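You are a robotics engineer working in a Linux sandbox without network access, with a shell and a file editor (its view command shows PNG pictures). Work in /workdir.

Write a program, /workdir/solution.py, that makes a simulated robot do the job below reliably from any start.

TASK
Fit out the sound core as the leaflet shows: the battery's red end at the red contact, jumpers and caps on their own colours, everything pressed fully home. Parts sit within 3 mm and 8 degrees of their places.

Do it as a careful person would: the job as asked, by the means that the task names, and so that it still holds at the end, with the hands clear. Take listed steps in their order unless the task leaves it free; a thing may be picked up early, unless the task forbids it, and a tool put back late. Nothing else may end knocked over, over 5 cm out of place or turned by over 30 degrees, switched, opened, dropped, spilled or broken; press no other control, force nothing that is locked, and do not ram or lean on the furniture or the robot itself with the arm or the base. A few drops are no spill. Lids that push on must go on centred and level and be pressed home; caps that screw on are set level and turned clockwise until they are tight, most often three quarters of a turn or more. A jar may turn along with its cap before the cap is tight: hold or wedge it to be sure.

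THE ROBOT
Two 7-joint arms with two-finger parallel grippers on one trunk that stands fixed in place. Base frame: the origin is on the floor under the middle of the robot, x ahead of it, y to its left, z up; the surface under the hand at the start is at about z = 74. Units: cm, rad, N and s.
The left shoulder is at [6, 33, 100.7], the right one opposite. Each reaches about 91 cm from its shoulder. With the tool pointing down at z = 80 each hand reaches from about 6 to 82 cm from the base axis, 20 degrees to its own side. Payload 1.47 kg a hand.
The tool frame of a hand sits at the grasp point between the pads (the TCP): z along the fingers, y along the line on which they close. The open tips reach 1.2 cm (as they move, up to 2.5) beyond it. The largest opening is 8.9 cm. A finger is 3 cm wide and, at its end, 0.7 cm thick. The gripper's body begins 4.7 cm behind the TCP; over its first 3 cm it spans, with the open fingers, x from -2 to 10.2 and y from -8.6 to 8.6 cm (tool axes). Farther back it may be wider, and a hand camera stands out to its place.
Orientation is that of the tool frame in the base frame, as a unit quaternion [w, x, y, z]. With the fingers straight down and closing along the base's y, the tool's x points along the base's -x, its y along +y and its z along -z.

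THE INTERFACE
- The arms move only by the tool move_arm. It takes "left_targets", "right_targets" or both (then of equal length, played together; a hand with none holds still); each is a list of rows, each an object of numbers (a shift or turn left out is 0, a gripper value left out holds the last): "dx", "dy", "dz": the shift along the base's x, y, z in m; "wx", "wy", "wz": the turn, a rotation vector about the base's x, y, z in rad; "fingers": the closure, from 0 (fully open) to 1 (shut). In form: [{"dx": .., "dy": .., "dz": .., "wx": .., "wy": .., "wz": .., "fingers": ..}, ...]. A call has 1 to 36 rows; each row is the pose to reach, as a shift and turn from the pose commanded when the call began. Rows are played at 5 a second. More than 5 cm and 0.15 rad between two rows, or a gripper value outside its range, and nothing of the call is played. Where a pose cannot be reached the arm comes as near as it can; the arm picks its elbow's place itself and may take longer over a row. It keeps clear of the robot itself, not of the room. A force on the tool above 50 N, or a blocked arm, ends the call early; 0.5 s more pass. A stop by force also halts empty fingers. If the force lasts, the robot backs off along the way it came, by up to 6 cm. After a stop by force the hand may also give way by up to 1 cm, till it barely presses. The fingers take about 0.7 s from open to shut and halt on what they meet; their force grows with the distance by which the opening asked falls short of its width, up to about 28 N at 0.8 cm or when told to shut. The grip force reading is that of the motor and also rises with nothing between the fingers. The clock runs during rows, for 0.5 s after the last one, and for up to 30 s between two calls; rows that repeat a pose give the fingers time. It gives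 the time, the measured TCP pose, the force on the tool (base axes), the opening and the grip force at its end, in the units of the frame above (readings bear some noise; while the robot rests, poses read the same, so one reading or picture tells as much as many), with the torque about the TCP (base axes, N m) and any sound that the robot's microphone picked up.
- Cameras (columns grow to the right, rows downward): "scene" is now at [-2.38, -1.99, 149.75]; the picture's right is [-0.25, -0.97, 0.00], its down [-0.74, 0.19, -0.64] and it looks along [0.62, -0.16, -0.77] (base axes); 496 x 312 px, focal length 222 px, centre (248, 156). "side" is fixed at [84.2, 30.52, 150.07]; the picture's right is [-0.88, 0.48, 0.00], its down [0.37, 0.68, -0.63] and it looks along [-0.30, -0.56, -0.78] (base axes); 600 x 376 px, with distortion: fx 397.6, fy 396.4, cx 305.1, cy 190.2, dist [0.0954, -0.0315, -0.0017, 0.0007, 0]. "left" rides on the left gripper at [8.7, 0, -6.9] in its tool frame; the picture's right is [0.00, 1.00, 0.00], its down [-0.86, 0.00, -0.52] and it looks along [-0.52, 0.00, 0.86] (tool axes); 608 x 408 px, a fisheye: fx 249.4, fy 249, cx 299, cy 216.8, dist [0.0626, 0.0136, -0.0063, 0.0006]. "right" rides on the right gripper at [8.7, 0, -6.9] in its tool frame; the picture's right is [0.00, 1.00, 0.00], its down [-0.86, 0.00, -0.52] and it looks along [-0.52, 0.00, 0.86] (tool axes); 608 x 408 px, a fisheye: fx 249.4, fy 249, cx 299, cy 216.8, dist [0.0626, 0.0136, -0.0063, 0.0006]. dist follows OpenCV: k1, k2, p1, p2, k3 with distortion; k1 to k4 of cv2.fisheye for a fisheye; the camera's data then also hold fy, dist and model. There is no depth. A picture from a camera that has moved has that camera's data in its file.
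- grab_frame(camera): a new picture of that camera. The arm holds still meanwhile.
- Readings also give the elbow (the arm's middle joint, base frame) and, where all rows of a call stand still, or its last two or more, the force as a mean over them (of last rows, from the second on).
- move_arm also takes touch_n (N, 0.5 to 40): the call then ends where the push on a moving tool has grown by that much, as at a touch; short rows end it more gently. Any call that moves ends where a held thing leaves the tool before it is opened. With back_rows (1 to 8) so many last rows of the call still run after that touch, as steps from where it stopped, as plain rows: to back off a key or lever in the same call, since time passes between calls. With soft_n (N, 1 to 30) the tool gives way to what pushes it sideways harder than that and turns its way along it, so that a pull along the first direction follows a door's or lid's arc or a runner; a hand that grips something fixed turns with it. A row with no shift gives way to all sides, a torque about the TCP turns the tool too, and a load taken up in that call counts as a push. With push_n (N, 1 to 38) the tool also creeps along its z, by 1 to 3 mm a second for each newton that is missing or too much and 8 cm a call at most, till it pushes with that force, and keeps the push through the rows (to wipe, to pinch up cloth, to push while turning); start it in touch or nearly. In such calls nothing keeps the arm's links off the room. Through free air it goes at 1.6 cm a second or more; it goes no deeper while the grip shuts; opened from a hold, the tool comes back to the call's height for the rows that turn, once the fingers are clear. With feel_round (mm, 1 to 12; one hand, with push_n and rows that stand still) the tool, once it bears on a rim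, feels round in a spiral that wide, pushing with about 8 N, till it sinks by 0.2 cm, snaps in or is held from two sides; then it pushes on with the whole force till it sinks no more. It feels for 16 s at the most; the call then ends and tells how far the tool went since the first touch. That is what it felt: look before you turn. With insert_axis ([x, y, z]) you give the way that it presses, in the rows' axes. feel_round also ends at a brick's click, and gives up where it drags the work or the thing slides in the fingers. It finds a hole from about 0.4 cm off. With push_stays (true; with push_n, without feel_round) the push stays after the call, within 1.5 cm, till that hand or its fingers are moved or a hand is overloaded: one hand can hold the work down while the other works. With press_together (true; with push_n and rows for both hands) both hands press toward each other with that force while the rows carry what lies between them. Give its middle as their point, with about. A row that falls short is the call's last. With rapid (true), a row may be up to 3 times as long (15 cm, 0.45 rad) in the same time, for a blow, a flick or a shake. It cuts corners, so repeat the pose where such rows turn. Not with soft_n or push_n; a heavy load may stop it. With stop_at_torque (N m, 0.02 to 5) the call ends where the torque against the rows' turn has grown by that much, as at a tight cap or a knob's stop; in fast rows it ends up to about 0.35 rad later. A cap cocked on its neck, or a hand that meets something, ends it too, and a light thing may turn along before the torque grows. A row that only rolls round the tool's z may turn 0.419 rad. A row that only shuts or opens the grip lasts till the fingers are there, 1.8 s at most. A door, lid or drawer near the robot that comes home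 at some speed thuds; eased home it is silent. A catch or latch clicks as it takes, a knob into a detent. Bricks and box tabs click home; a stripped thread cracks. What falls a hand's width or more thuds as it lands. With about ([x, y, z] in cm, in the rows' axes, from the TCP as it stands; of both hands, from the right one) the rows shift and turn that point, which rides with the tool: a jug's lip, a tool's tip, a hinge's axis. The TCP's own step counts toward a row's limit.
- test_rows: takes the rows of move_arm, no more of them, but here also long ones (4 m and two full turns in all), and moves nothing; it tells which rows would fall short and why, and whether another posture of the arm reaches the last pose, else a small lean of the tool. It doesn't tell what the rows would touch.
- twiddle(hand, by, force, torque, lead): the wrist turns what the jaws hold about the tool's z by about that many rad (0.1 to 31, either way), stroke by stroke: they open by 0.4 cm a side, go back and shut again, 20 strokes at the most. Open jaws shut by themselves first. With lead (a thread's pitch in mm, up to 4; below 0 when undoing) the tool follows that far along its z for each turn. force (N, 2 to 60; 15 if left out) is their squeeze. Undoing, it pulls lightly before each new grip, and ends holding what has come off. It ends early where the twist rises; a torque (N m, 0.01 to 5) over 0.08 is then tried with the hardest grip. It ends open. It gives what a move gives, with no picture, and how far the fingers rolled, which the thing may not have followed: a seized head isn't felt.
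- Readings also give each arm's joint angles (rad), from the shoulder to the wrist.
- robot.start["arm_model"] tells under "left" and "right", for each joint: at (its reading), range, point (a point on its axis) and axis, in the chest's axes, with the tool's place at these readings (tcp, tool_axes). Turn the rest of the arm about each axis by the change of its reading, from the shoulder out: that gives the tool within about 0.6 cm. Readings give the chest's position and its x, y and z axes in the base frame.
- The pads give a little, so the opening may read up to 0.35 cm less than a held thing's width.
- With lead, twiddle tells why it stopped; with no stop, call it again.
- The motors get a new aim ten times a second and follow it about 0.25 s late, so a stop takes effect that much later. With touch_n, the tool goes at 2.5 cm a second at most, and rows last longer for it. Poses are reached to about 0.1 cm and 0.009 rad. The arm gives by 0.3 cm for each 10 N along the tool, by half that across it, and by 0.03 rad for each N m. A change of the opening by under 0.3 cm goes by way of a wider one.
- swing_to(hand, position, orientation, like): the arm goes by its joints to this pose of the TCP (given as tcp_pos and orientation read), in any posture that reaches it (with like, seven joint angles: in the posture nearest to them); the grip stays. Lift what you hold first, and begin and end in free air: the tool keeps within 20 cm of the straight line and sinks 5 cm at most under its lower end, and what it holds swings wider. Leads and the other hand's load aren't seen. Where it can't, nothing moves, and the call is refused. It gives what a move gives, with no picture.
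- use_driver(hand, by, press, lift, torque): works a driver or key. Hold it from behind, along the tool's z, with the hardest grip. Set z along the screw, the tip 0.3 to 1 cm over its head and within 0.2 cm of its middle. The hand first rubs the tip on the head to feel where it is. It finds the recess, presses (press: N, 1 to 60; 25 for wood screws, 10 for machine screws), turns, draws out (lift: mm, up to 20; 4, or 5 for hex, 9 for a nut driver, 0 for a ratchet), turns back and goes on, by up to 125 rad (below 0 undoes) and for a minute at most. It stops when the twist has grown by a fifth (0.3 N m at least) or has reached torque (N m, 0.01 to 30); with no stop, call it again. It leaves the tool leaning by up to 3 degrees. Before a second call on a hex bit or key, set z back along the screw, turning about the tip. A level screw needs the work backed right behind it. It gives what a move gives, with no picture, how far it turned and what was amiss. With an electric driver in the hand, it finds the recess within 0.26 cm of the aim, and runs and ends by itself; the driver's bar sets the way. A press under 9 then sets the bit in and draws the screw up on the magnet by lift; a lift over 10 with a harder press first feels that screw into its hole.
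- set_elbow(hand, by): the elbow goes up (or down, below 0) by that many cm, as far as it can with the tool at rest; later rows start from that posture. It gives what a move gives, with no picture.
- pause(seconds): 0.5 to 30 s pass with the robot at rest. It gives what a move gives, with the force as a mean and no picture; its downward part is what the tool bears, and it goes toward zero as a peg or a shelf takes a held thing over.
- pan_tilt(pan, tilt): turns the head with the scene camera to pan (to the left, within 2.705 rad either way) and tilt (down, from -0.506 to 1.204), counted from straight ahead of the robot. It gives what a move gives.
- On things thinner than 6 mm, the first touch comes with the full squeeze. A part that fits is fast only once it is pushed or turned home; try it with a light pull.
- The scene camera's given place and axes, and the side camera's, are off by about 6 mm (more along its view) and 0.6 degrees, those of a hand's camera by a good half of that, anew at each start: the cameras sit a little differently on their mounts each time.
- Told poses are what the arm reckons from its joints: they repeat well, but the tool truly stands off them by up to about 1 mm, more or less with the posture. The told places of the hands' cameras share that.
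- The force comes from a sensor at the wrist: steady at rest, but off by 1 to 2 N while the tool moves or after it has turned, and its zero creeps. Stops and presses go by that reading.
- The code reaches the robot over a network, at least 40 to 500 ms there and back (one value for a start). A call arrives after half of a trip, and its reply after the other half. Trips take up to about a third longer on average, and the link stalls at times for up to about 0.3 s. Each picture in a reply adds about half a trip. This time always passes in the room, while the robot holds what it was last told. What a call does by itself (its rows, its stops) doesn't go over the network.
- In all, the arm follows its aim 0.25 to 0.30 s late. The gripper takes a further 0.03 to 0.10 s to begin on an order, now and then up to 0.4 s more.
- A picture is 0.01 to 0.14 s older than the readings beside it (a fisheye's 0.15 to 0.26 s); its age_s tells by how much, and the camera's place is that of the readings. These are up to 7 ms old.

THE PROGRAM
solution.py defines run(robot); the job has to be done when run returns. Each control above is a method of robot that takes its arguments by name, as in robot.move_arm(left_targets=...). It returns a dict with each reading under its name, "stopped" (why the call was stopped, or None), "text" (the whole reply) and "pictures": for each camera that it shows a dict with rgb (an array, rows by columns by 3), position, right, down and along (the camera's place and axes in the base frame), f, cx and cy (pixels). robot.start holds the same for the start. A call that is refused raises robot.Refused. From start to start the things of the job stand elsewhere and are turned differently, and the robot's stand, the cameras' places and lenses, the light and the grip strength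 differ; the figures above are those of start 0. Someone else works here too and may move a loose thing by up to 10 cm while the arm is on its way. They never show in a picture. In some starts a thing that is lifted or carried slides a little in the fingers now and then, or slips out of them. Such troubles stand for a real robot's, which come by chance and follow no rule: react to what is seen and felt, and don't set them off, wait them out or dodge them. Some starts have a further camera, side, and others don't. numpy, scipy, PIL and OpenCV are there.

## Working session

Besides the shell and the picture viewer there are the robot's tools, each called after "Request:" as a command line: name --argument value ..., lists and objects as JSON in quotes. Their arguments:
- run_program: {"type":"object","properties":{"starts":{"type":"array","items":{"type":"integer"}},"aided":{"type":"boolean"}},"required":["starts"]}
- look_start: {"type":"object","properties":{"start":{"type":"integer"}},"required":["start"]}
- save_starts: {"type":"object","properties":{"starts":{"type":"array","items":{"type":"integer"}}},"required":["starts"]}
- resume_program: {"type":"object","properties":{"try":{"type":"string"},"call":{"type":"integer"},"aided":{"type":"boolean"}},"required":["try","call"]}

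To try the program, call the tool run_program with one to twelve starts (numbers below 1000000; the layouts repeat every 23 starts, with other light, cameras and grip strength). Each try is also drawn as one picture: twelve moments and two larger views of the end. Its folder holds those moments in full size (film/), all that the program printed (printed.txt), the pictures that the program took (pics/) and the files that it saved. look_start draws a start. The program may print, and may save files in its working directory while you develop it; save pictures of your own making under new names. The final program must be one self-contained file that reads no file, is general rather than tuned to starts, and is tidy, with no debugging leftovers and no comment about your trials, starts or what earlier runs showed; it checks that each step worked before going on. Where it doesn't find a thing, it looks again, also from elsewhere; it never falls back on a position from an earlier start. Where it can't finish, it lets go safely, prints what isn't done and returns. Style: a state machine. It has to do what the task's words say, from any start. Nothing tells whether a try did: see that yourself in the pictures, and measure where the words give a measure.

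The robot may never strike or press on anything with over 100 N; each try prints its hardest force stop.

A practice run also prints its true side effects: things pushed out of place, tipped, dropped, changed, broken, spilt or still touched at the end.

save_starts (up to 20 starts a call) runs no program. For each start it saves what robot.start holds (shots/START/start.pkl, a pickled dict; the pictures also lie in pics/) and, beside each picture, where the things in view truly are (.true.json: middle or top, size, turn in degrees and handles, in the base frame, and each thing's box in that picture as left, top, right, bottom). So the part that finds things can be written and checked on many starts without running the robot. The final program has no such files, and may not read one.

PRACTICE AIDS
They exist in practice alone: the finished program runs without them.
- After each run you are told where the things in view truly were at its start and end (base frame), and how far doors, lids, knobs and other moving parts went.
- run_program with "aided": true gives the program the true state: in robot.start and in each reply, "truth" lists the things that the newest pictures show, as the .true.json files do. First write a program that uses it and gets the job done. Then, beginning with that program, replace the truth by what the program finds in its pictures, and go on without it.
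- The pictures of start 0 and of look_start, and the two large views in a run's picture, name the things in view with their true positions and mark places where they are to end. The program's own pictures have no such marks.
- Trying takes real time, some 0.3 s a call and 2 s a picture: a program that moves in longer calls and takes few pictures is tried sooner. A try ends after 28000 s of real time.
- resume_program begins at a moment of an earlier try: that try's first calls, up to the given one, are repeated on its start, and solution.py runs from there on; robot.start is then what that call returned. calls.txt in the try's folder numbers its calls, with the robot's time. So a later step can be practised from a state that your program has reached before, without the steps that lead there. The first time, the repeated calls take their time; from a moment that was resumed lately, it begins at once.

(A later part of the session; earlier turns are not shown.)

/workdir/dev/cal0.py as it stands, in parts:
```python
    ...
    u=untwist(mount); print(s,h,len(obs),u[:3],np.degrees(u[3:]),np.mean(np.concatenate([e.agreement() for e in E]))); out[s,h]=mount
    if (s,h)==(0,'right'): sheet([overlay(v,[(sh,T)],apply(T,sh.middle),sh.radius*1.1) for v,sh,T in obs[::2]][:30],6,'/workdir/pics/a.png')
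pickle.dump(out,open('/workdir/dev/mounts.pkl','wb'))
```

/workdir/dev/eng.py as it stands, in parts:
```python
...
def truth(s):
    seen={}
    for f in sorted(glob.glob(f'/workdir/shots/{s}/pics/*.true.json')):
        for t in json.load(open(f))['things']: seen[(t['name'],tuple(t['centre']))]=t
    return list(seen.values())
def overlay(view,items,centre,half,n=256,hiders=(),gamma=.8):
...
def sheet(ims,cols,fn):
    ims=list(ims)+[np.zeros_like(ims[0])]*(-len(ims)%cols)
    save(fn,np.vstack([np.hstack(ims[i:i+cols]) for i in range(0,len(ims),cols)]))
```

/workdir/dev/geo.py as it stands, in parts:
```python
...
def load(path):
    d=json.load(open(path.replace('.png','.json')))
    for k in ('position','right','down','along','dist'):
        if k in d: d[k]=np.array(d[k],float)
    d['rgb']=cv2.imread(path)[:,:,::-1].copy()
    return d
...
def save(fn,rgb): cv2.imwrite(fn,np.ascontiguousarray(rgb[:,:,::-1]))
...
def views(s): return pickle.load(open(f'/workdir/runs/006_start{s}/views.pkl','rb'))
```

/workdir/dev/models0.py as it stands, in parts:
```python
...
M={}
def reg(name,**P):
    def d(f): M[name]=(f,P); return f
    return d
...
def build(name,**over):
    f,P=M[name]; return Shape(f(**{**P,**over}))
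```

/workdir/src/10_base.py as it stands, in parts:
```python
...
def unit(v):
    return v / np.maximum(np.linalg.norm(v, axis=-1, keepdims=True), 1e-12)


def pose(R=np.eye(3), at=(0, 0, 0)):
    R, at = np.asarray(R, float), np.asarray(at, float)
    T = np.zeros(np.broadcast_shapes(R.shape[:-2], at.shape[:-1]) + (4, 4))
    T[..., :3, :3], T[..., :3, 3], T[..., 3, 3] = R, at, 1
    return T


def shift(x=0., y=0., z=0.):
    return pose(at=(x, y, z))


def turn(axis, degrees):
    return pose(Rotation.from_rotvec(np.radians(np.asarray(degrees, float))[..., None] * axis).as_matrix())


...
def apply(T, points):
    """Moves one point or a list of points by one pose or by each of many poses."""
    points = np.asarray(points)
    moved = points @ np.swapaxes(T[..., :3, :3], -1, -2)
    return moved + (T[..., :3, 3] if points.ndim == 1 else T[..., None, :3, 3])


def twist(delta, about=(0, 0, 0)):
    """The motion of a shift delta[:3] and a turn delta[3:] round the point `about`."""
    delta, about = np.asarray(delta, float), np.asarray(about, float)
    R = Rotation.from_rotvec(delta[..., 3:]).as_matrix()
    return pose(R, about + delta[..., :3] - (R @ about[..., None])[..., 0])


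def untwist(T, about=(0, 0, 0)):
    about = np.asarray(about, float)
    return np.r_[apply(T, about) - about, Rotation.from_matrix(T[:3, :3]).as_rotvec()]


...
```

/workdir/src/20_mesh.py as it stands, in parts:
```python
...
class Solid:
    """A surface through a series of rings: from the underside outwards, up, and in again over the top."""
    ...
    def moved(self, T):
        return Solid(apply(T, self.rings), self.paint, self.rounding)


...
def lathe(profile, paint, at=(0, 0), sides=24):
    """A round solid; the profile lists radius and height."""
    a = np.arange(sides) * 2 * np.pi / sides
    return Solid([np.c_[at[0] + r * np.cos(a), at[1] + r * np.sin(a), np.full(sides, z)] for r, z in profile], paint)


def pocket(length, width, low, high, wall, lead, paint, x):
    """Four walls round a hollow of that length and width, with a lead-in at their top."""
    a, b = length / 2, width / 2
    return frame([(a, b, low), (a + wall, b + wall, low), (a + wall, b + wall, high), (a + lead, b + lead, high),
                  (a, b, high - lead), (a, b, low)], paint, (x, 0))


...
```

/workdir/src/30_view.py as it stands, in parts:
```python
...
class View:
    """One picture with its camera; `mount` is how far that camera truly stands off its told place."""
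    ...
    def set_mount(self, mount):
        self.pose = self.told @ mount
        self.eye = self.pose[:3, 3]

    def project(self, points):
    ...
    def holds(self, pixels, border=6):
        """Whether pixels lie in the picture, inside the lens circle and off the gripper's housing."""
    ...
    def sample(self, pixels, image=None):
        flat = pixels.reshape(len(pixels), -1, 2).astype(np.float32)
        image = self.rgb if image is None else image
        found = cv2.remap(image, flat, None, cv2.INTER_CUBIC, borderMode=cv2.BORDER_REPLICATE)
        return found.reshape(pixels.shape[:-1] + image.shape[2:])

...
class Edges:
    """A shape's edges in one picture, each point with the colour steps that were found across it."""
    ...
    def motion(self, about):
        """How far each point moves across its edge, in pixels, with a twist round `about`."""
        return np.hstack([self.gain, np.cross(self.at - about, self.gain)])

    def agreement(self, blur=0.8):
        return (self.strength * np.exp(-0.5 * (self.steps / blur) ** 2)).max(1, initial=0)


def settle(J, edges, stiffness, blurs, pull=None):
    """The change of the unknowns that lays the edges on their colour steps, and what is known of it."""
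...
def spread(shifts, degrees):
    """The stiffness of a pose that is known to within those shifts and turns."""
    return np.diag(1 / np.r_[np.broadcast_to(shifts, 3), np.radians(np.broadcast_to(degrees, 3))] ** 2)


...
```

```bash
cd /workdir/dev; python -c "
from eng import *
for s in (0,2,9,16,19,8):
    V=geo.views(s)
    from collections import Counter
    print(s,Counter((v['name'],v['hand'],tuple(np.round(v['centre'],1))) for v in V))
print(truth(0))
"; cat model_run.py
```

```text
0 Counter({('crystal cage', 'right', (np.float64(46.1), np.float64(-51.0), np.float64(75.9))): 9, ('switch block', 'right', (np.float64(47.4), np.float64(-43.0), np.float64(75.8))): 9, ('sound card', 'right', (np.float64(51.1), np.float64(-22.2), np.float64(76.0))): 9, ('spine1', 'right', (np.float64(60.8), np.float64(-22.0), np.float64(76.0))): 9, ('spine2', 'right', (np.float64(60.8), np.float64(-15.0), np.float64(76.0))): 9, ('copper light module', 'right', (np.float64(46.9), np.float64(-14.6), np.float64(75.2))): 9, ('spine3', 'right', (np.float64(60.8), np.float64(-8.0), np.float64(76.0))): 9, ('battery clip', 'right', (np.float64(47.2), np.float64(-3.1), np.float64(75.1))): 9, ('battery clip', 'left', (np.float64(47.4), np.float64(10.2), np.float64(74.5))): 9, ('green battery', 'left', (np.float64(61.4), np.float64(13.0), np.float64(76.0))): 9, ('lens block', 'right', (np.float64(46.7), np.float64(-36.6), np.float64(75.3))): 8, ('spine0', 'right', (np.float64(60.8), np.float64(-27.5), np.float64(76.0))): 8, ('spine4', 'right', (np.float64(60.8), np.float64(-2.5), np.float64(76.0))): 8, ('red jumper', 'left', (np.float64(66.6), np.float64(3.9), np.float64(76.1))): 8, ('cutoff pin', 'right', (np.float64(69.7), np.float64(-42.4), np.float64(76.1))): 7, ('stand', 'right', (np.float64(68.0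), np.float64(-19.0), np.float64(75.8))): 7, ('purple crystal', 'right', (np.float64(67.4), np.float64(-32.9), np.float64(76.4))): 7, ('orange button cap', 'right', (np.float64(42.7), np.float64(-32.6), np.float64(74.6))): 7})
2 Counter({('cutoff pin', 'left', (np.float64(61.8), np.float64(20.8), np.float64(76.1))): 9, ('speaker', 'left', (np.float64(57.0), np.float64(23.3), np.float64(76.4))): 9})
9 Counter({('switch block', 'left', (np.float64(49.1), np.float64(2.6), np.float64(76.2))): 9, ('sound card', 'left', (np.float64(59.1), np.float64(31.1), np.float64(75.2))): 7})
16 Counter({('crystal cage', 'right', (np.float64(46.3), np.float64(-36.2), np.float64(75.4))): 8})
19 Counter({('cutoff pin', 'right', (np.float64(45.6), np.float64(-12.4), np.float64(75.0))): 9})
8 Counter({('blue button cap', 'right', (np.float64(45.6), np.float64(-42.1), np.float64(74.6))): 9})
[{'name': 'speaker', 'centre': [75.2, -5.6, 75.3], 'size': [1.2, 2.6, 2.6], 'yaw': 176.0, 'tilt': 0, 'foot_top_z': [74.0, 76.6], 'box': [253, 277, 263, 294]}, {'name': 'lens block', 'centre': [46.7, -36.6, 75.3], 'size': [1.1, 2.6, 2.6], 'yaw': 171.0, 'tilt': 0, 'foot_top_z': [74.0, 76.6], 'box': [304, 138, 311, 151]}, {'name': 'copper light module', 'centre': [46.9, -14.6, 75.2], 'size': [2.0, 2.4, 2.4], 'yaw': 40.0, 'tilt': 0, 'foot_top_z': [74.0, 76.4], 'box': [345, 195, 357, 210]}, {'name': 'purple crystal', 'centre': [67.4, -32.9, 76.4], 'size': [1.4, 1.4, 2.6], 'yaw': 143.0, 'tilt': 0, 'foot_top_z': [75.1, 77.7], 'box': [238, 175, 244, 184]}, {'name': 'crystal cage', 'centre': [46.1, -51.0, 75.9], 'size': [2.8, 2.8, 3.9], 'yaw': -4.0, 'tilt': 0, 'foot_top_z': [74.0, 77.9], 'box': [280, 104, 291, 120]}, {'name': 'green battery', 'centre': [61.4, 13.0, 76.0], 'size': [6.5, 1.8, 1.8], 'yaw': 36.0, 'tilt':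 0, 'foot_top_z': [75.1, 76.9], 'box': [356, 315, 378, 352]}, {'name': 'battery clip', 'centre': [47.2, -3.1, 75.1], 'size': [1.0, 2.7, 2.3], 'yaw': 143.0, 'tilt': 0, 'foot_top_z': [74.0, 76.3], 'box': [375, 231, 381, 247]}, {'name': 'battery clip', 'centre': [47.4, 10.2, 74.5], 'size': [1.0, 2.7, 2.3], 'yaw': -112.0, 'tilt': 90, 'foot_top_z': [74.0, 75.0], 'box': [407, 283, 426, 301]}, {'name': 'sound card', 'centre': [51.1, -22.2, 76.0], 'size': [4.8, 2.4, 1.9], 'yaw': 131.0, 'tilt': 0, 'foot_top_z': [75.1, 77.0], 'box': [309, 178, 331, 193]}, {'name': 'red jumper', 'centre': [66.6, 3.9, 76.1], 'size': [1.2, 1.6, 2.0], 'yaw': -84.0, 'tilt': 0, 'foot_top_z': [75.1, 77.0], 'box': [313, 297, 323, 310]}, {'name': 'white jumper', 'centre': [65.8, 1.1, 76.1], 'size': [1.2, 1.6, 2.0], 'yaw': -95.0, 'tilt': 0, 'foot_top_z': [75.1, 77.0], 'box': [310, 284, 319, 296]}, {'name': 'cutoff pin', 'centre': [69.7, -42.4, 76.1], 'size': [1.4, 1.4, 2.1], 'yaw': -91.0, 'tilt': 0, 'foot_top_z': [75.1, 77.2], 'box': [215, 154, 222, 162]}, {'name': 'switch block', 'centre': [47.4, -43.0, 75.8], 'size': [4.0, 2.2, 2.3], 'yaw': 50.0, 'tilt': 20, 'foot_top_z': [74.0, 77.6], 'box': [288, 124, 300, 138]}, {'name': 'orange button cap', 'centre': [42.7, -32.6, 74.6], 'size': [1.5, 1.5, 1.2], 'yaw': 133.0, 'tilt': 0, 'foot_top_z': [74.0, 75.2], 'box': [325, 148, 330, 155]}, {'name': 'blue button cap', 'centre': [63.0, -34.2, 75.7], 'size': [1.5, 1.5, 1.2], 'yaw': -141.0, 'tilt': 0, 'foot_top_z': [75.1, 76.3], 'box': [253, 168, 259, 175]}, {'name': 'core spine', 'centre': [60.8, -15.2, 76.2], 'size': [30.2, 3.6, 2.3], 'yaw': -90.0, 'tilt': 0, 'foot_top_z': [75.1, 77.4], 'box': [264, 174, 340, 280]}]
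HP=np.array([[x,y,z] for x in(-1.5,1.5) for y in(-5.3,5.3) for z in (1.3,)]+[[x,y,z] for x in(-1,1) for y in(-8.7,8.7) for z in(-6.5,)]+[[x,y,z] for x,z in((9.8,-6),(11.1,-8.2),(-6,-7.8),(-6,-12)) for y in(-1.6,1.6)]+[[x,y,z] for x in(-3,3) for y in(-5.5,5.5) for z in(-4.5,-16)])
def run(robot):
    b=Bot(robot)
    T=robot.start['truth']; 
    if isinstance(T,dict): T=T['things']
    sp=[t for t in T if t['name']=='speaker'][0]['centre']
    key={(75.2,-5.6):0,(57.0,23.3):2,(75.0,-0.6):13,(45.7,29.2):16,(63.5,18.7):19,(65.6,24.1):8,(44.4,24.6):9}[tuple(sp[:2])]
    want={0:['lens block','copper light module','purple crystal','crystal cage','green battery','battery clip','sound card','red jumper','cutoff pin','switch block','orange button cap'],
          2:['speaker','cutoff pin'],13:['copper light module'],16:['crystal cage'],19:['cutoff pin'],8:['blue button cap'],9:['sound card','switch block']}[key]
    tg=[(t['name'],np.array(t['centre'])) for t in T if t['name'] in want]
    if key==0: tg+=[('spine%d'%i,np.array([60.8,y,76.])) for i,y in enumerate((-27.5,-22,-15,-8,-2.5))]+[('stand',np.array([68,-19,75.8]))]
    ly=[t for t in T if t['name']=='core spine'][0]['centre']
    ch={k:Chain(robot.start,k) for k in('left','right')}
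    park={'left':[25,58,105],'right':[25,-58,105]}
    for h in park: b.swing(h,park[h],rot('z',180)@DOWN)
    log=[]
    for h in('right','left'):
        mine=[(n,c) for n,c in tg if (c[1]<0)==(h=='right')]
        if not mine: continue
        for az,views in ((0,((30,45,8.5),(20,20,9.5))),(60,((35,60,9.5),)),(90,((30,45,8.5),)),(135,((20,20,9.5),)),(180,((30,45,8.5),)),(240,((35,60,9.5),)),(270,((30,45,8.5),)),(315,((20,20,9.5),))):
          for t,e,d in views:
            first=True
            for n,c in sorted(mine,key=lambda a:a[1][1]):
                Z=rot('z',az); R=Z@rot('y',-t)@DOWN
                cam=np.array([c[0],c[1],76])+d*Z@[-np.sin(np.radians(e)),0,np.cos(np.radians(e))]
                p=cam-R@CAM; W=HP@R.T+p
                if (W[:,0]-(ly[0]+18)-(W[:,2]-74)*.5).max()>-1: continue
                if np.hypot(W[:,0]-46.1,W[:,1]+51)[W[:,2]<78.5].min(initial=9)<4: continue
                q,ok=ch[h].inverse(np.array([p,p+[0,0,10]]),np.array([R,R]))
                if not ok.all(): continue
                a,Q=b.pose(h)
                if a[2]<86: b.go(h,a+[0,0,10],Q,step=4.9)
                if b.swing(h,p+[0,0,10],R) is None: continue
                b.go(h,p,R,touch_n=None) if 0 else b.go(h,p,R,step=3)
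                P=b.pic(h); P.update(name=n,centre=c,hand=h,tool=b.pose(h),q=b.last[h+'_joint angles']); log.append(P)
        a,Q=b.pose(h); b.go(h,a+[0,0,12],Q); b.swing(h,park[h],rot('z',180)@DOWN)
    pickle.dump(log,open('views.pkl','wb'))
```

View /workdir/start0/pics/000_scene.png

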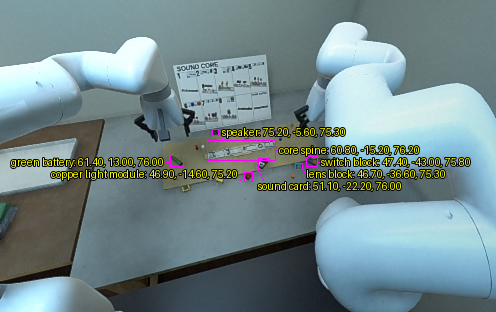

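```bash
cd /workdir/dev; cat > sp0.py <<'E'
from eng import *
import pickle
mo=pickle.load(open('mounts.pkl','rb'))
V=geo.views(0)
def pin(view,c,half,n,up=(0,0,1),aspect=1):
    a=unit(np.asarray(c,float)-view.eye); r=unit(np.cross(a,up)); d=np.cross(a,r)
    u,v=np.meshgrid(np.linspace(-half*aspect,half*aspect,int(n*aspect)),np.linspace(-half,half,n))
    P=c+u[...,None]*r+v[...,None]*d
    im=view.sample(view.project(P)); return (255*(np.clip(im,0,255)/255)**.8).astype(np.uint8)
if __name__=='__main__':
  for i in range(5):
    vs=[View(v,mo[0,'right']) for v in V if v['name']=='spine%d'%i]
    c=[v for v in V if v['name']=='spine%d'%i][0]['centre']
    sheet([pin(v,c+[0,0,.4],3.2,340,aspect=1.4) for v in vs],3,f'/workdir/pics/sp{i}.png')
E
python sp0.py
```

```text
(no output)
```

View /workdir/pics/sp0.png

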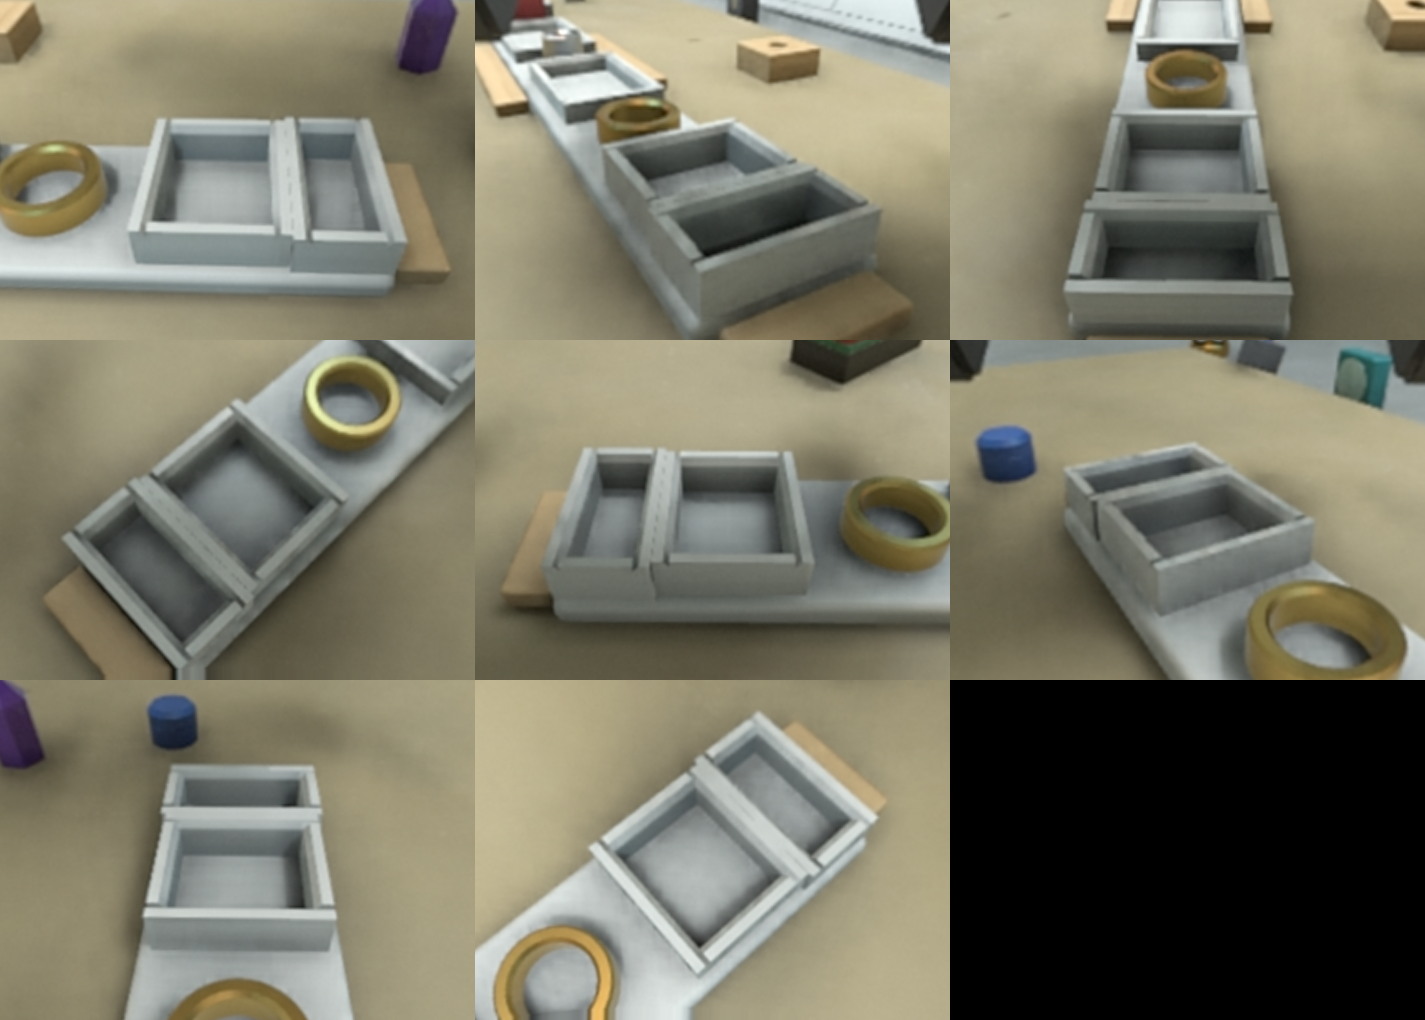

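View /workdir/pics/sp3.png

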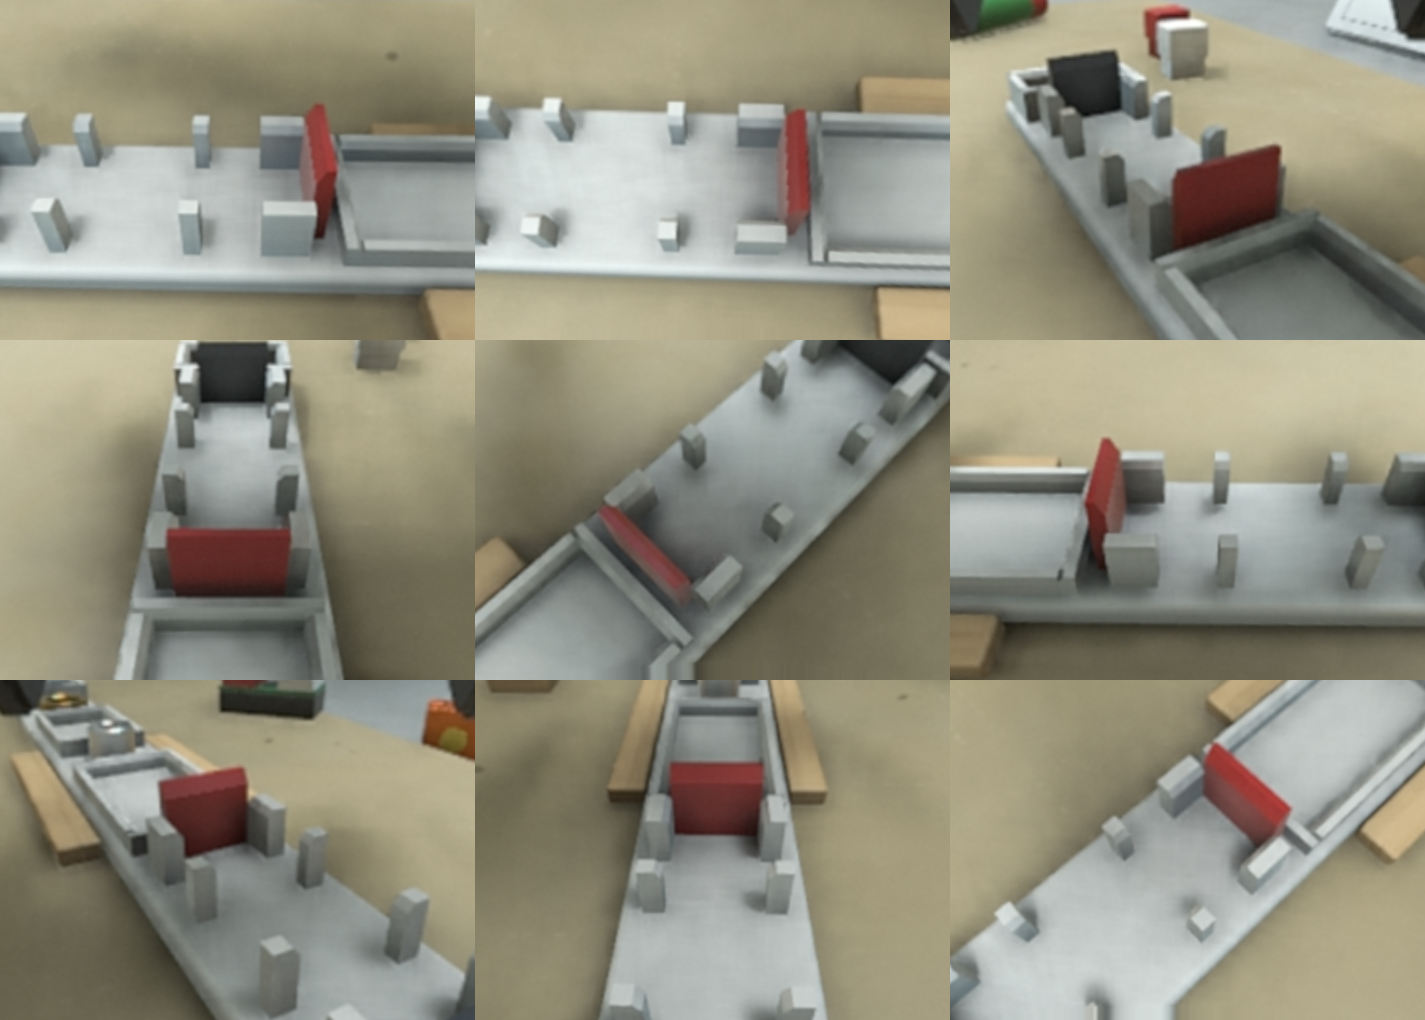

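View /workdir/pics/sp2.png

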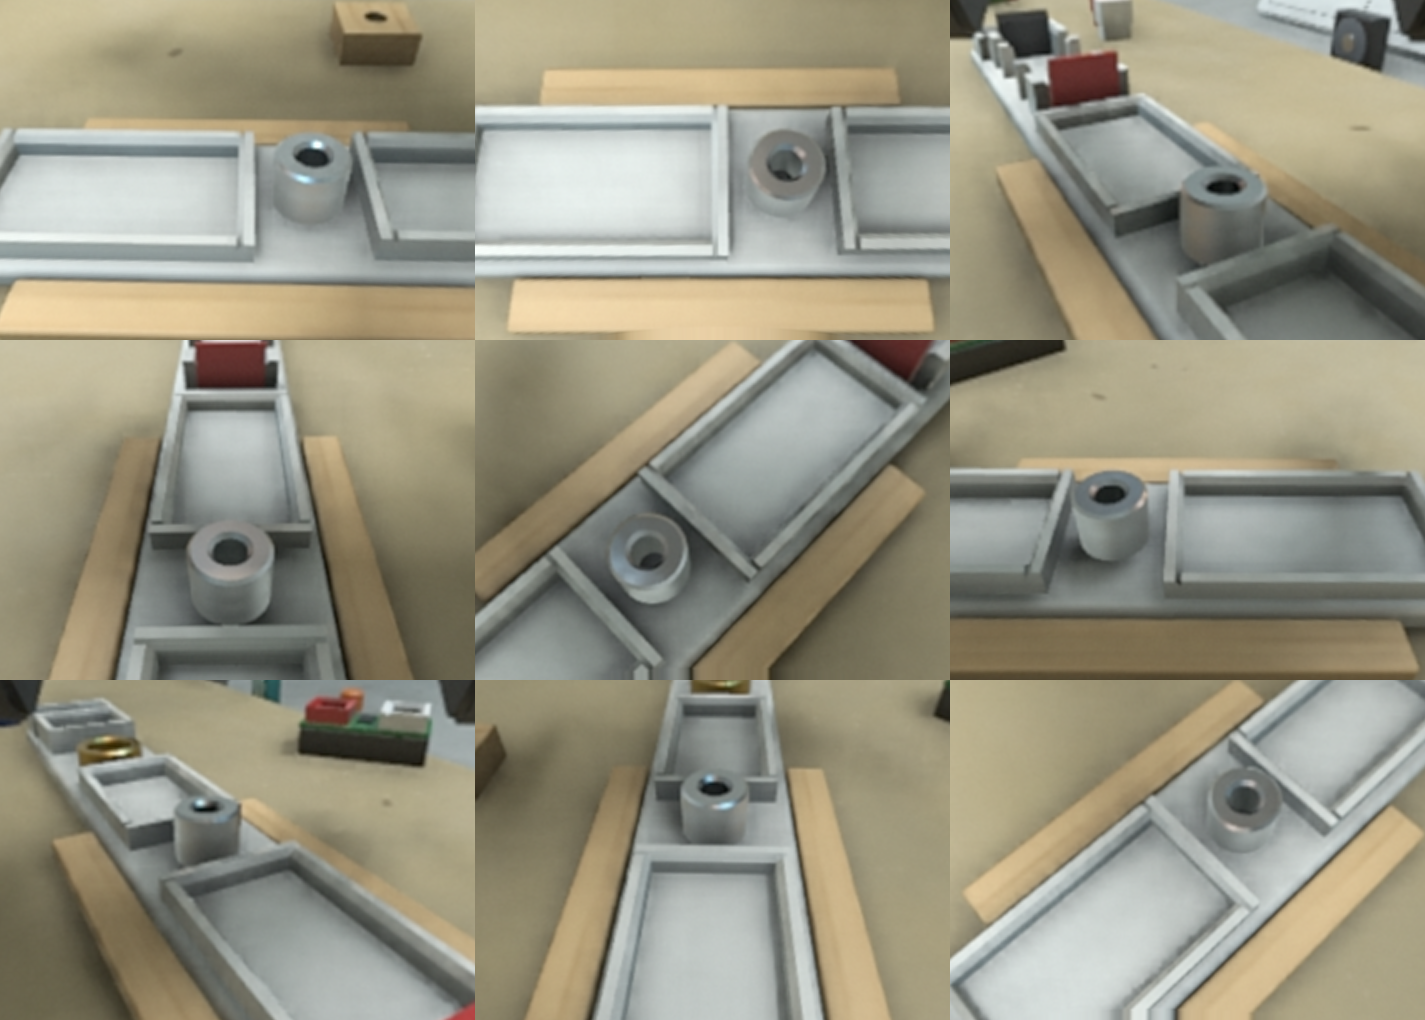

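```bash
cd /workdir/dev; cat > sp1.py <<'E'
from sp0 import *
# plane views at several heights from top-ish views
vs=[View(v,mo[0,'right']) for v in V if v['name'].startswith('spine')]
S=shift(60.8,-15.2,75.1)@turn(Z,-90)
res=45
rows=[]
for z in (0.6,1.4):
  xs=np.arange(-17,17,1/res); ys=np.arange(3,-3,-1/res)
  u,w=np.meshgrid(xs,ys); P=apply(S,np.stack([u,w,np.full_like(u,z)],-1).reshape(-1,3)).reshape(u.shape+(3,))
  acc=[]
  for v in vs:
    px=v.project(P); im=v.sample(px); ok=v.holds(px)&(np.linalg.norm(P-v.eye,axis=-1)<13)
    im[~ok]=np.nan; acc.append(im)
  im=np.nan_to_num(np.nanmedian(acc,0)).clip(0,255).astype(np.uint8)
  for x in range(-16,17):
    c=int((x+17)*res); cv2.line(im,(c,0),(c,25),(255,0,0),1); cv2.putText(im,str(x),(c-8,38),0,.4,(255,0,0))
  rows.append(im)
save('/workdir/pics/a.png',np.vstack(rows))
E
python sp1.py 2>/dev/null
```

```text
(no output)
```

View /workdir/pics/a.png

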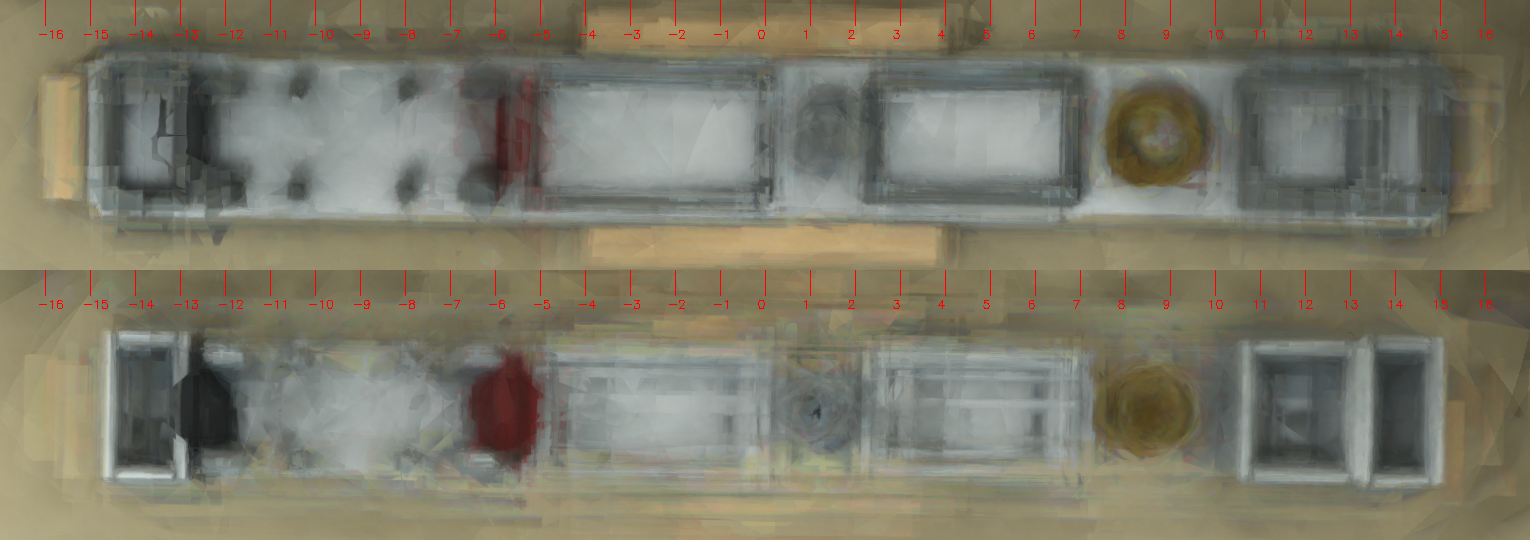

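```bash
cd /workdir/dev; cat >> models0.py <<'E'
def post(length,x,inner,thick,low,high,lead,paint,yaw):
    a=length/2
    rings=[[(x+i*a,y,z) for i,y in ((1,u),(1,v),(-1,v),(-1,u))] for u,v,z in ((inner,inner+thick,low),(inner,inner+thick,high-lead),(inner+lead,inner+thick,high))]
    rings.append([(x,inner+thick/2,high)]*4)
    return Solid(rings,paint).moved(turn(Z,yaw))
@reg('spine',L=30,W=3.6,H=0.6,rd=0.2,x0=0.,wall=.3,lead=.12,gap=.04,xs=-13.8,hs=1.4,xb=-9.2,bl=6.6,bh=2.3,ct=.3,cw=1.9,pin=.92,pt=.3,ph=1.7,px1=2.8,pl1=.9,px2=1.2,pl2=.3,
     xc=-2.5,hc=1.1,xj=1.25,jr=.65,ji=.3,jh=1.7,xw=4.7,hw=1.2,xr=8.55,ro=1.02,ri=.72,rh=1.2,xm=11.85,hm=1.4,xl=14.15,hl=1.4,
     kx=15.55,kl=1.0,kw=2.8,kh=.45,ky=2.35,kL=8.,kx0=0.)
def _(L,W,H,rd,x0,wall,lead,gap,xs,hs,xb,bl,bh,ct,cw,pin,pt,ph,px1,pl1,px2,pl2,xc,hc,xj,jr,ji,jh,xw,hw,xr,ro,ri,rh,xm,hm,xl,hl,kx,kl,kw,kh,ky,kL,kx0):
    S=[box(L,W,0,H,'grey',(x0,0),rounding=rd)]
    for l,w,x,h in ((1.2,2.6,xs,hs),(4.8,2.4,xc,hc),(4.0,2.2,xw,hw),(2.0,2.4,xm,hm),(1.1,2.6,xl,hl)):
        S.append(pocket(l+gap,w+gap,H,h,wall,lead,'grey',x))
    B=[post(cw,0,bl/2,ct,H,bh,lead,p,a) for p,a in(('red',-90),('black',90))]
    B+=[post(l,s*x,pin,pt,H,ph,lead,'grey',a) for l,x in((pl1,px1),(pl2,px2)) for s in(1,-1) for a in(0,180)]
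    S+=[b.moved(shift(xb)) for b in B]
    S.append(lathe([(jr,H),(jr,jh-.05),(jr-.05,jh),(ji+lead,jh),(ji,jh-lead),(ji,H)],'steel',(xj,0)))
    S.append(lathe([(ro,H),(ro,rh-.05),(ro-.05,rh),(ri+lead,rh),(ri,rh-lead),(ri,H)],'brass',(xr,0)))
    S+=[box(kl,kw,0,kh,'wood',(kx0+s*kx,0)) for s in(1,-1)]+[box(kL,kl,0,kh,'wood',(kx0,s*ky)) for s in(1,-1)]
    return S
E
cat > dimfit.py <<'E'
from eng import *
exec(open('/workdir/dev/models0.py').read())
from scipy.linalg import block_diag
mo=pickle.load(open('/workdir/dev/mounts.pkl','rb'))
def true_pose(t,shape): return shift(*t['centre'])@turn(Z,t['yaw'])@shift(*-shape.middle)
def dimfit(name,groups,P,free,reaches=(8,6,4,3,3,2,2),sig=.1,keepr=None,mountfit=False,flat=True,view_sig=(.04,.1),rimonly=False):
    """groups: list of [T, [views]]"""
    P=dict(P); P0=dict(P); nv=sum(len(g[1]) for g in groups)
    corr=[[np.zeros(6) for v in g[1]] for g in groups]
    views=[v for g in groups for v in g[1]]; base=[inv(v.told)@v.pose for v in views]; mount=np.eye(4); T0=[g[0].copy() for g in groups]
    for reach in reaches:
        sh=build(name,**P); dl=[]
        for k in free:
            s2=build(name,**{**P,k:P[k]+1e-3}); assert s2.lines.shape==sh.lines.shape,k
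            dl.append((s2.lines-sh.lines)/1e-3)
        n=len(free)+6+6*len(groups)+6*nv; J=[];E=[];iv=0; pull=np.zeros(n)
        pull[:len(free)]=[P0[k]-P[k] for k in free]
        for ig,(T,vs) in enumerate(groups):
            for j,v in enumerate(vs):
                v.set_mount(base[iv]@mount); about=apply(T,sh.middle) if name!='spine' else v.eye+v.pose[:3,2]*9
                Tv=twist(corr[ig][j],about)@T
                e=Edges(v,sh,Tv,reach,keep=None if keepr is None else (lambda at:np.linalg.norm(at-v.eye,axis=1)<keepr))
                if rimonly: e.weight=e.weight*e.rim
                A=np.zeros((len(e.at),n)); li=sh.line_of[e.index]; sr=sh.share[e.index][:,None]; g=e.gain@Tv[:3,:3]
                out=sh.sides[e.index].sum(1); across=unit(g)
                for i,d in enumerate(dl):
                    dp=d[li,:3]*(1-sr)+d[li,3:6]*sr+d[li,13:14]*(np.where(e.rim[:,None],across,unit(out))-out)
                    A[:,i]=(g*dp).sum(1)
                o=len(free); m=-e.motion(v.eye); R=v.pose[:3,:3]; A[:,o:o+6]=np.hstack([m[:,:3]@R,m[:,3:]@R])
                o+=6+6*ig; A[:,o:o+6]=e.motion(apply(T,sh.middle)); pull[o:o+6]=untwist(T0[ig]@inv(T),apply(T,sh.middle))
                o=len(free)+6+6*len(groups)+6*iv; A[:,o:o+6]=e.motion(about); pull[o:o+6]=-corr[ig][j]
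                J.append(A);E.append(e);iv+=1
        K=block_diag(np.eye(len(free))/sig**2*10,spread(.3,.5) if mountfit else spread(1e-4,1e-4),*[spread((.3,.3,.1),(.02,.02,10) if flat else 20)*3 for g in groups],*[spread(*view_sig)*10]*nv)
        d,known=settle(np.vstack(J),E,K,(reach/2.5,reach/3.5),pull)
        for i,k in enumerate(free): P[k]+=d[i]
        o=len(free); mount=mount@twist(d[o:o+6]); o+=6
        for g in groups: g[0]=twist(d[o:o+6],apply(g[0],sh.middle))@g[0]; o+=6
        for c in corr:
            for j in range(len(c)): c[j]=c[j]+d[o:o+6]; o+=6
    sd=np.sqrt(np.diag(np.linalg.inv(known)))
    print(name,'agree',np.mean(np.concatenate([e.agreement() for e in E])).round(2),' '.join(f'{k}={P[k]:.3f}' +('?' if sd[i]>.012 else '') for i,k in enumerate(free)))
    print(' view corr rms',np.sqrt(np.mean(np.square(sum(corr,[])),0)),'mount',untwist(mount))
    sh=build(name,**P); res=[]
    for (T,vs),c in zip(groups,corr):
        for v,cc in zip(vs,c):
            about=apply(T,sh.middle) if name!='spine' else v.eye+v.pose[:3,2]*9
            res.append((v,twist(cc,about)@T))
    return P,sh,res,mount
E
cat > sp2.py <<'E'
from dimfit import *
V=[v for v in geo.views(0) if v['name'].startswith('spine')]
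vs=[View(v,mo[0,'right']) for v in V]
G=[[shift(60.8,-15.2,75.1)@turn(Z,-90),vs]]
P=M['spine'][1]
t=time.time()
P,sh,res,mount=dimfit('spine',G,P,[k for k in P if k!='x0'],keepr=13,mountfit=True,sig=.2)
print(G[0][0],time.time()-t)
pickle.dump((P,G[0][0],mount),open('spine.pkl','wb'))
sheet([overlay(v,[(sh,T)],V[i]['centre']+[0,0,.4],3.8,380) for i,(v,T) in enumerate(res) if i%43 in (0,1,2,3,4,10,12,14,21,23,24,31)],4,'/workdir/pics/a.png')
E
python sp2.py
```

```text
spine agree 0.7 L=30.251 W=3.884 H=0.567 rd=0.469 wall=0.332 lead=0.132 gap=0.038 xs=-13.745 hs=1.444 xb=-9.149 bl=6.925 bh=2.237 ct=0.137 cw=1.882 pin=0.925 pt=0.430 ph=1.645 px1=2.866 pl1=0.864 px2=1.209 pl2=0.306 xc=-2.560 hc=1.043 xj=1.241 jr=0.704 ji=0.240 jh=1.750 xw=4.634 hw=1.145 xr=8.628 ro=1.049 ri=0.693 rh=1.250 xm=11.930 hm=1.452 xl=14.173 hl=1.457 kx=15.640 kl=0.968 kw=2.856 kh=0.398 ky=2.363 kL=7.969 kx0=0.033
 view corr rms [0.028 0.022 0.036 0.    0.    0.   ] mount [-0.137  0.015 -0.072 -0.001  0.014 -0.006]
[[ -0.001   1.      0.     60.712]
 [ -1.     -0.001   0.    -15.183]
 [  0.     -0.      1.     75.107]
 [  0.      0.      0.      1.   ]] 21.595811367034912
```

View /workdir/pics/a.png

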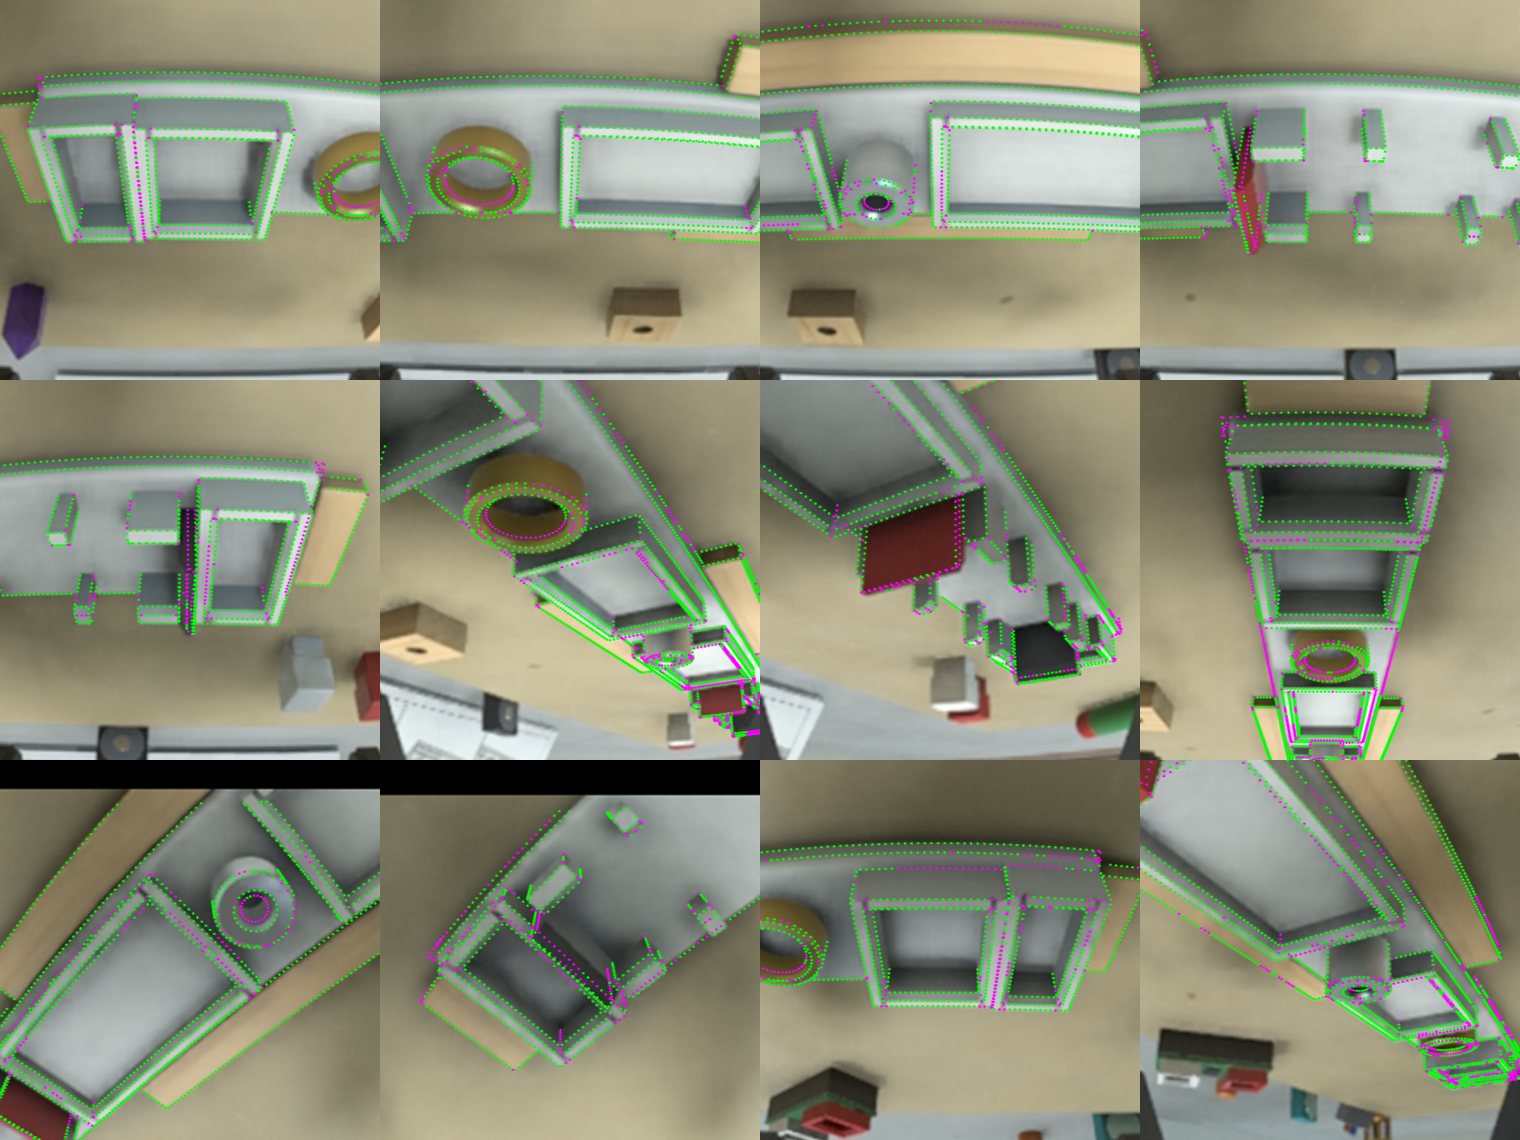

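```bash
cd /workdir/dev; python - <<'E'
s=open('models0.py').read()
s=s.replace("kL=8.,kx0=0.)","kL=8.,kx0=0.,cle=.15,jl=.12,rl=.12)").replace("ky,kL,kx0):","ky,kL,kx0,cle,jl,rl):")
s=s.replace("post(cw,0,bl/2,ct,H,bh,lead,p,a)","post(cw,0,bl/2,ct,H,bh,cle,p,a)")
s=s.replace("lathe([(jr,H),(jr,jh-.05),(jr-.05,jh),(ji+lead,jh),(ji,jh-lead),(ji,H)]","lathe([(0,H),(jr,H),(jr,jh),(ji+jl,jh),(ji,jh-jl),(ji,H)]")
s=s.replace("lathe([(ro,H),(ro,rh-.05),(ro-.05,rh),(ri+lead,rh),(ri,rh-lead),(ri,H)]","lathe([(ri,H),(ro,H),(ro,rh),(ri+rl,rh),(ri,rh-rl),(ri,H)]")
open('models0.py','w').write(s)
E
cat > sp2.py <<'E'
from dimfit import *
V=[v for v in geo.views(0) if v['name'].startswith('spine')]
P1,T,mount=pickle.load(open('spine.pkl','rb'))
vs=[View(v,mo[0,'right']@mount) for v in V]
G=[[T,vs]]
P={**M['spine'][1],**P1}; P.update(W=3.6,L=30.2,rd=.2,H=.6,bl=6.56,ct=.32,cle=.18)
P,sh,res,m2=dimfit('spine',G,P,[k for k in P if k not in('x0','W','rd')],keepr=12,mountfit=True,sig=.2,reaches=(3,2,2,2,2))
print(G[0][0])
pickle.dump((P,G[0][0],mount@m2),open('spine2.pkl','wb'))
S=G[0][0]
ims=[]
for c,half,nm in (((-5.8,0,1.5),1.7,'spine3'),((1.25,0,1.3),1.1,'spine2'),((8.6,0,1),1.3,'spine1')):
    ims+=[overlay(v,[(sh,T)],apply(S,np.array(c)),half,250) for i,(v,T) in enumerate(res) if V[i]['name']==nm][:6]
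sheet(ims,6,'/workdir/pics/a.png')
E
python sp2.py
```

```text
spine agree 0.7 L=30.148 H=0.589 wall=0.331 lead=0.134 gap=0.036 xs=-13.763 hs=1.474 xb=-9.169 bl=6.575 bh=2.261 ct=0.309 cw=1.863 pin=0.924 pt=0.429 ph=1.674 px1=2.867 pl1=0.865 px2=1.210 pl2=0.307 xc=-2.579 hc=1.072 xj=1.221 jr=0.701 ji=0.286 jh=1.750 xw=4.613 hw=1.173 xr=8.609 ro=1.011 ri=0.736 rh=1.278 xm=11.906 hm=1.476 xl=14.150 hl=1.480 kx=15.637 kl=0.969 kw=2.855 kh=0.428 ky=2.357 kL=7.958 kx0=0.012 cle=0.162 jl=0.080 rl=0.081
 view corr rms [0.028 0.022 0.037 0.    0.    0.   ] mount [-0.    -0.026  0.016 -0.    -0.     0.   ]
[[ -0.001   1.      0.001  60.714]
 [ -1.     -0.001   0.    -15.203]
 [  0.     -0.001   1.     75.055]
 [  0.      0.      0.      1.   ]]
```

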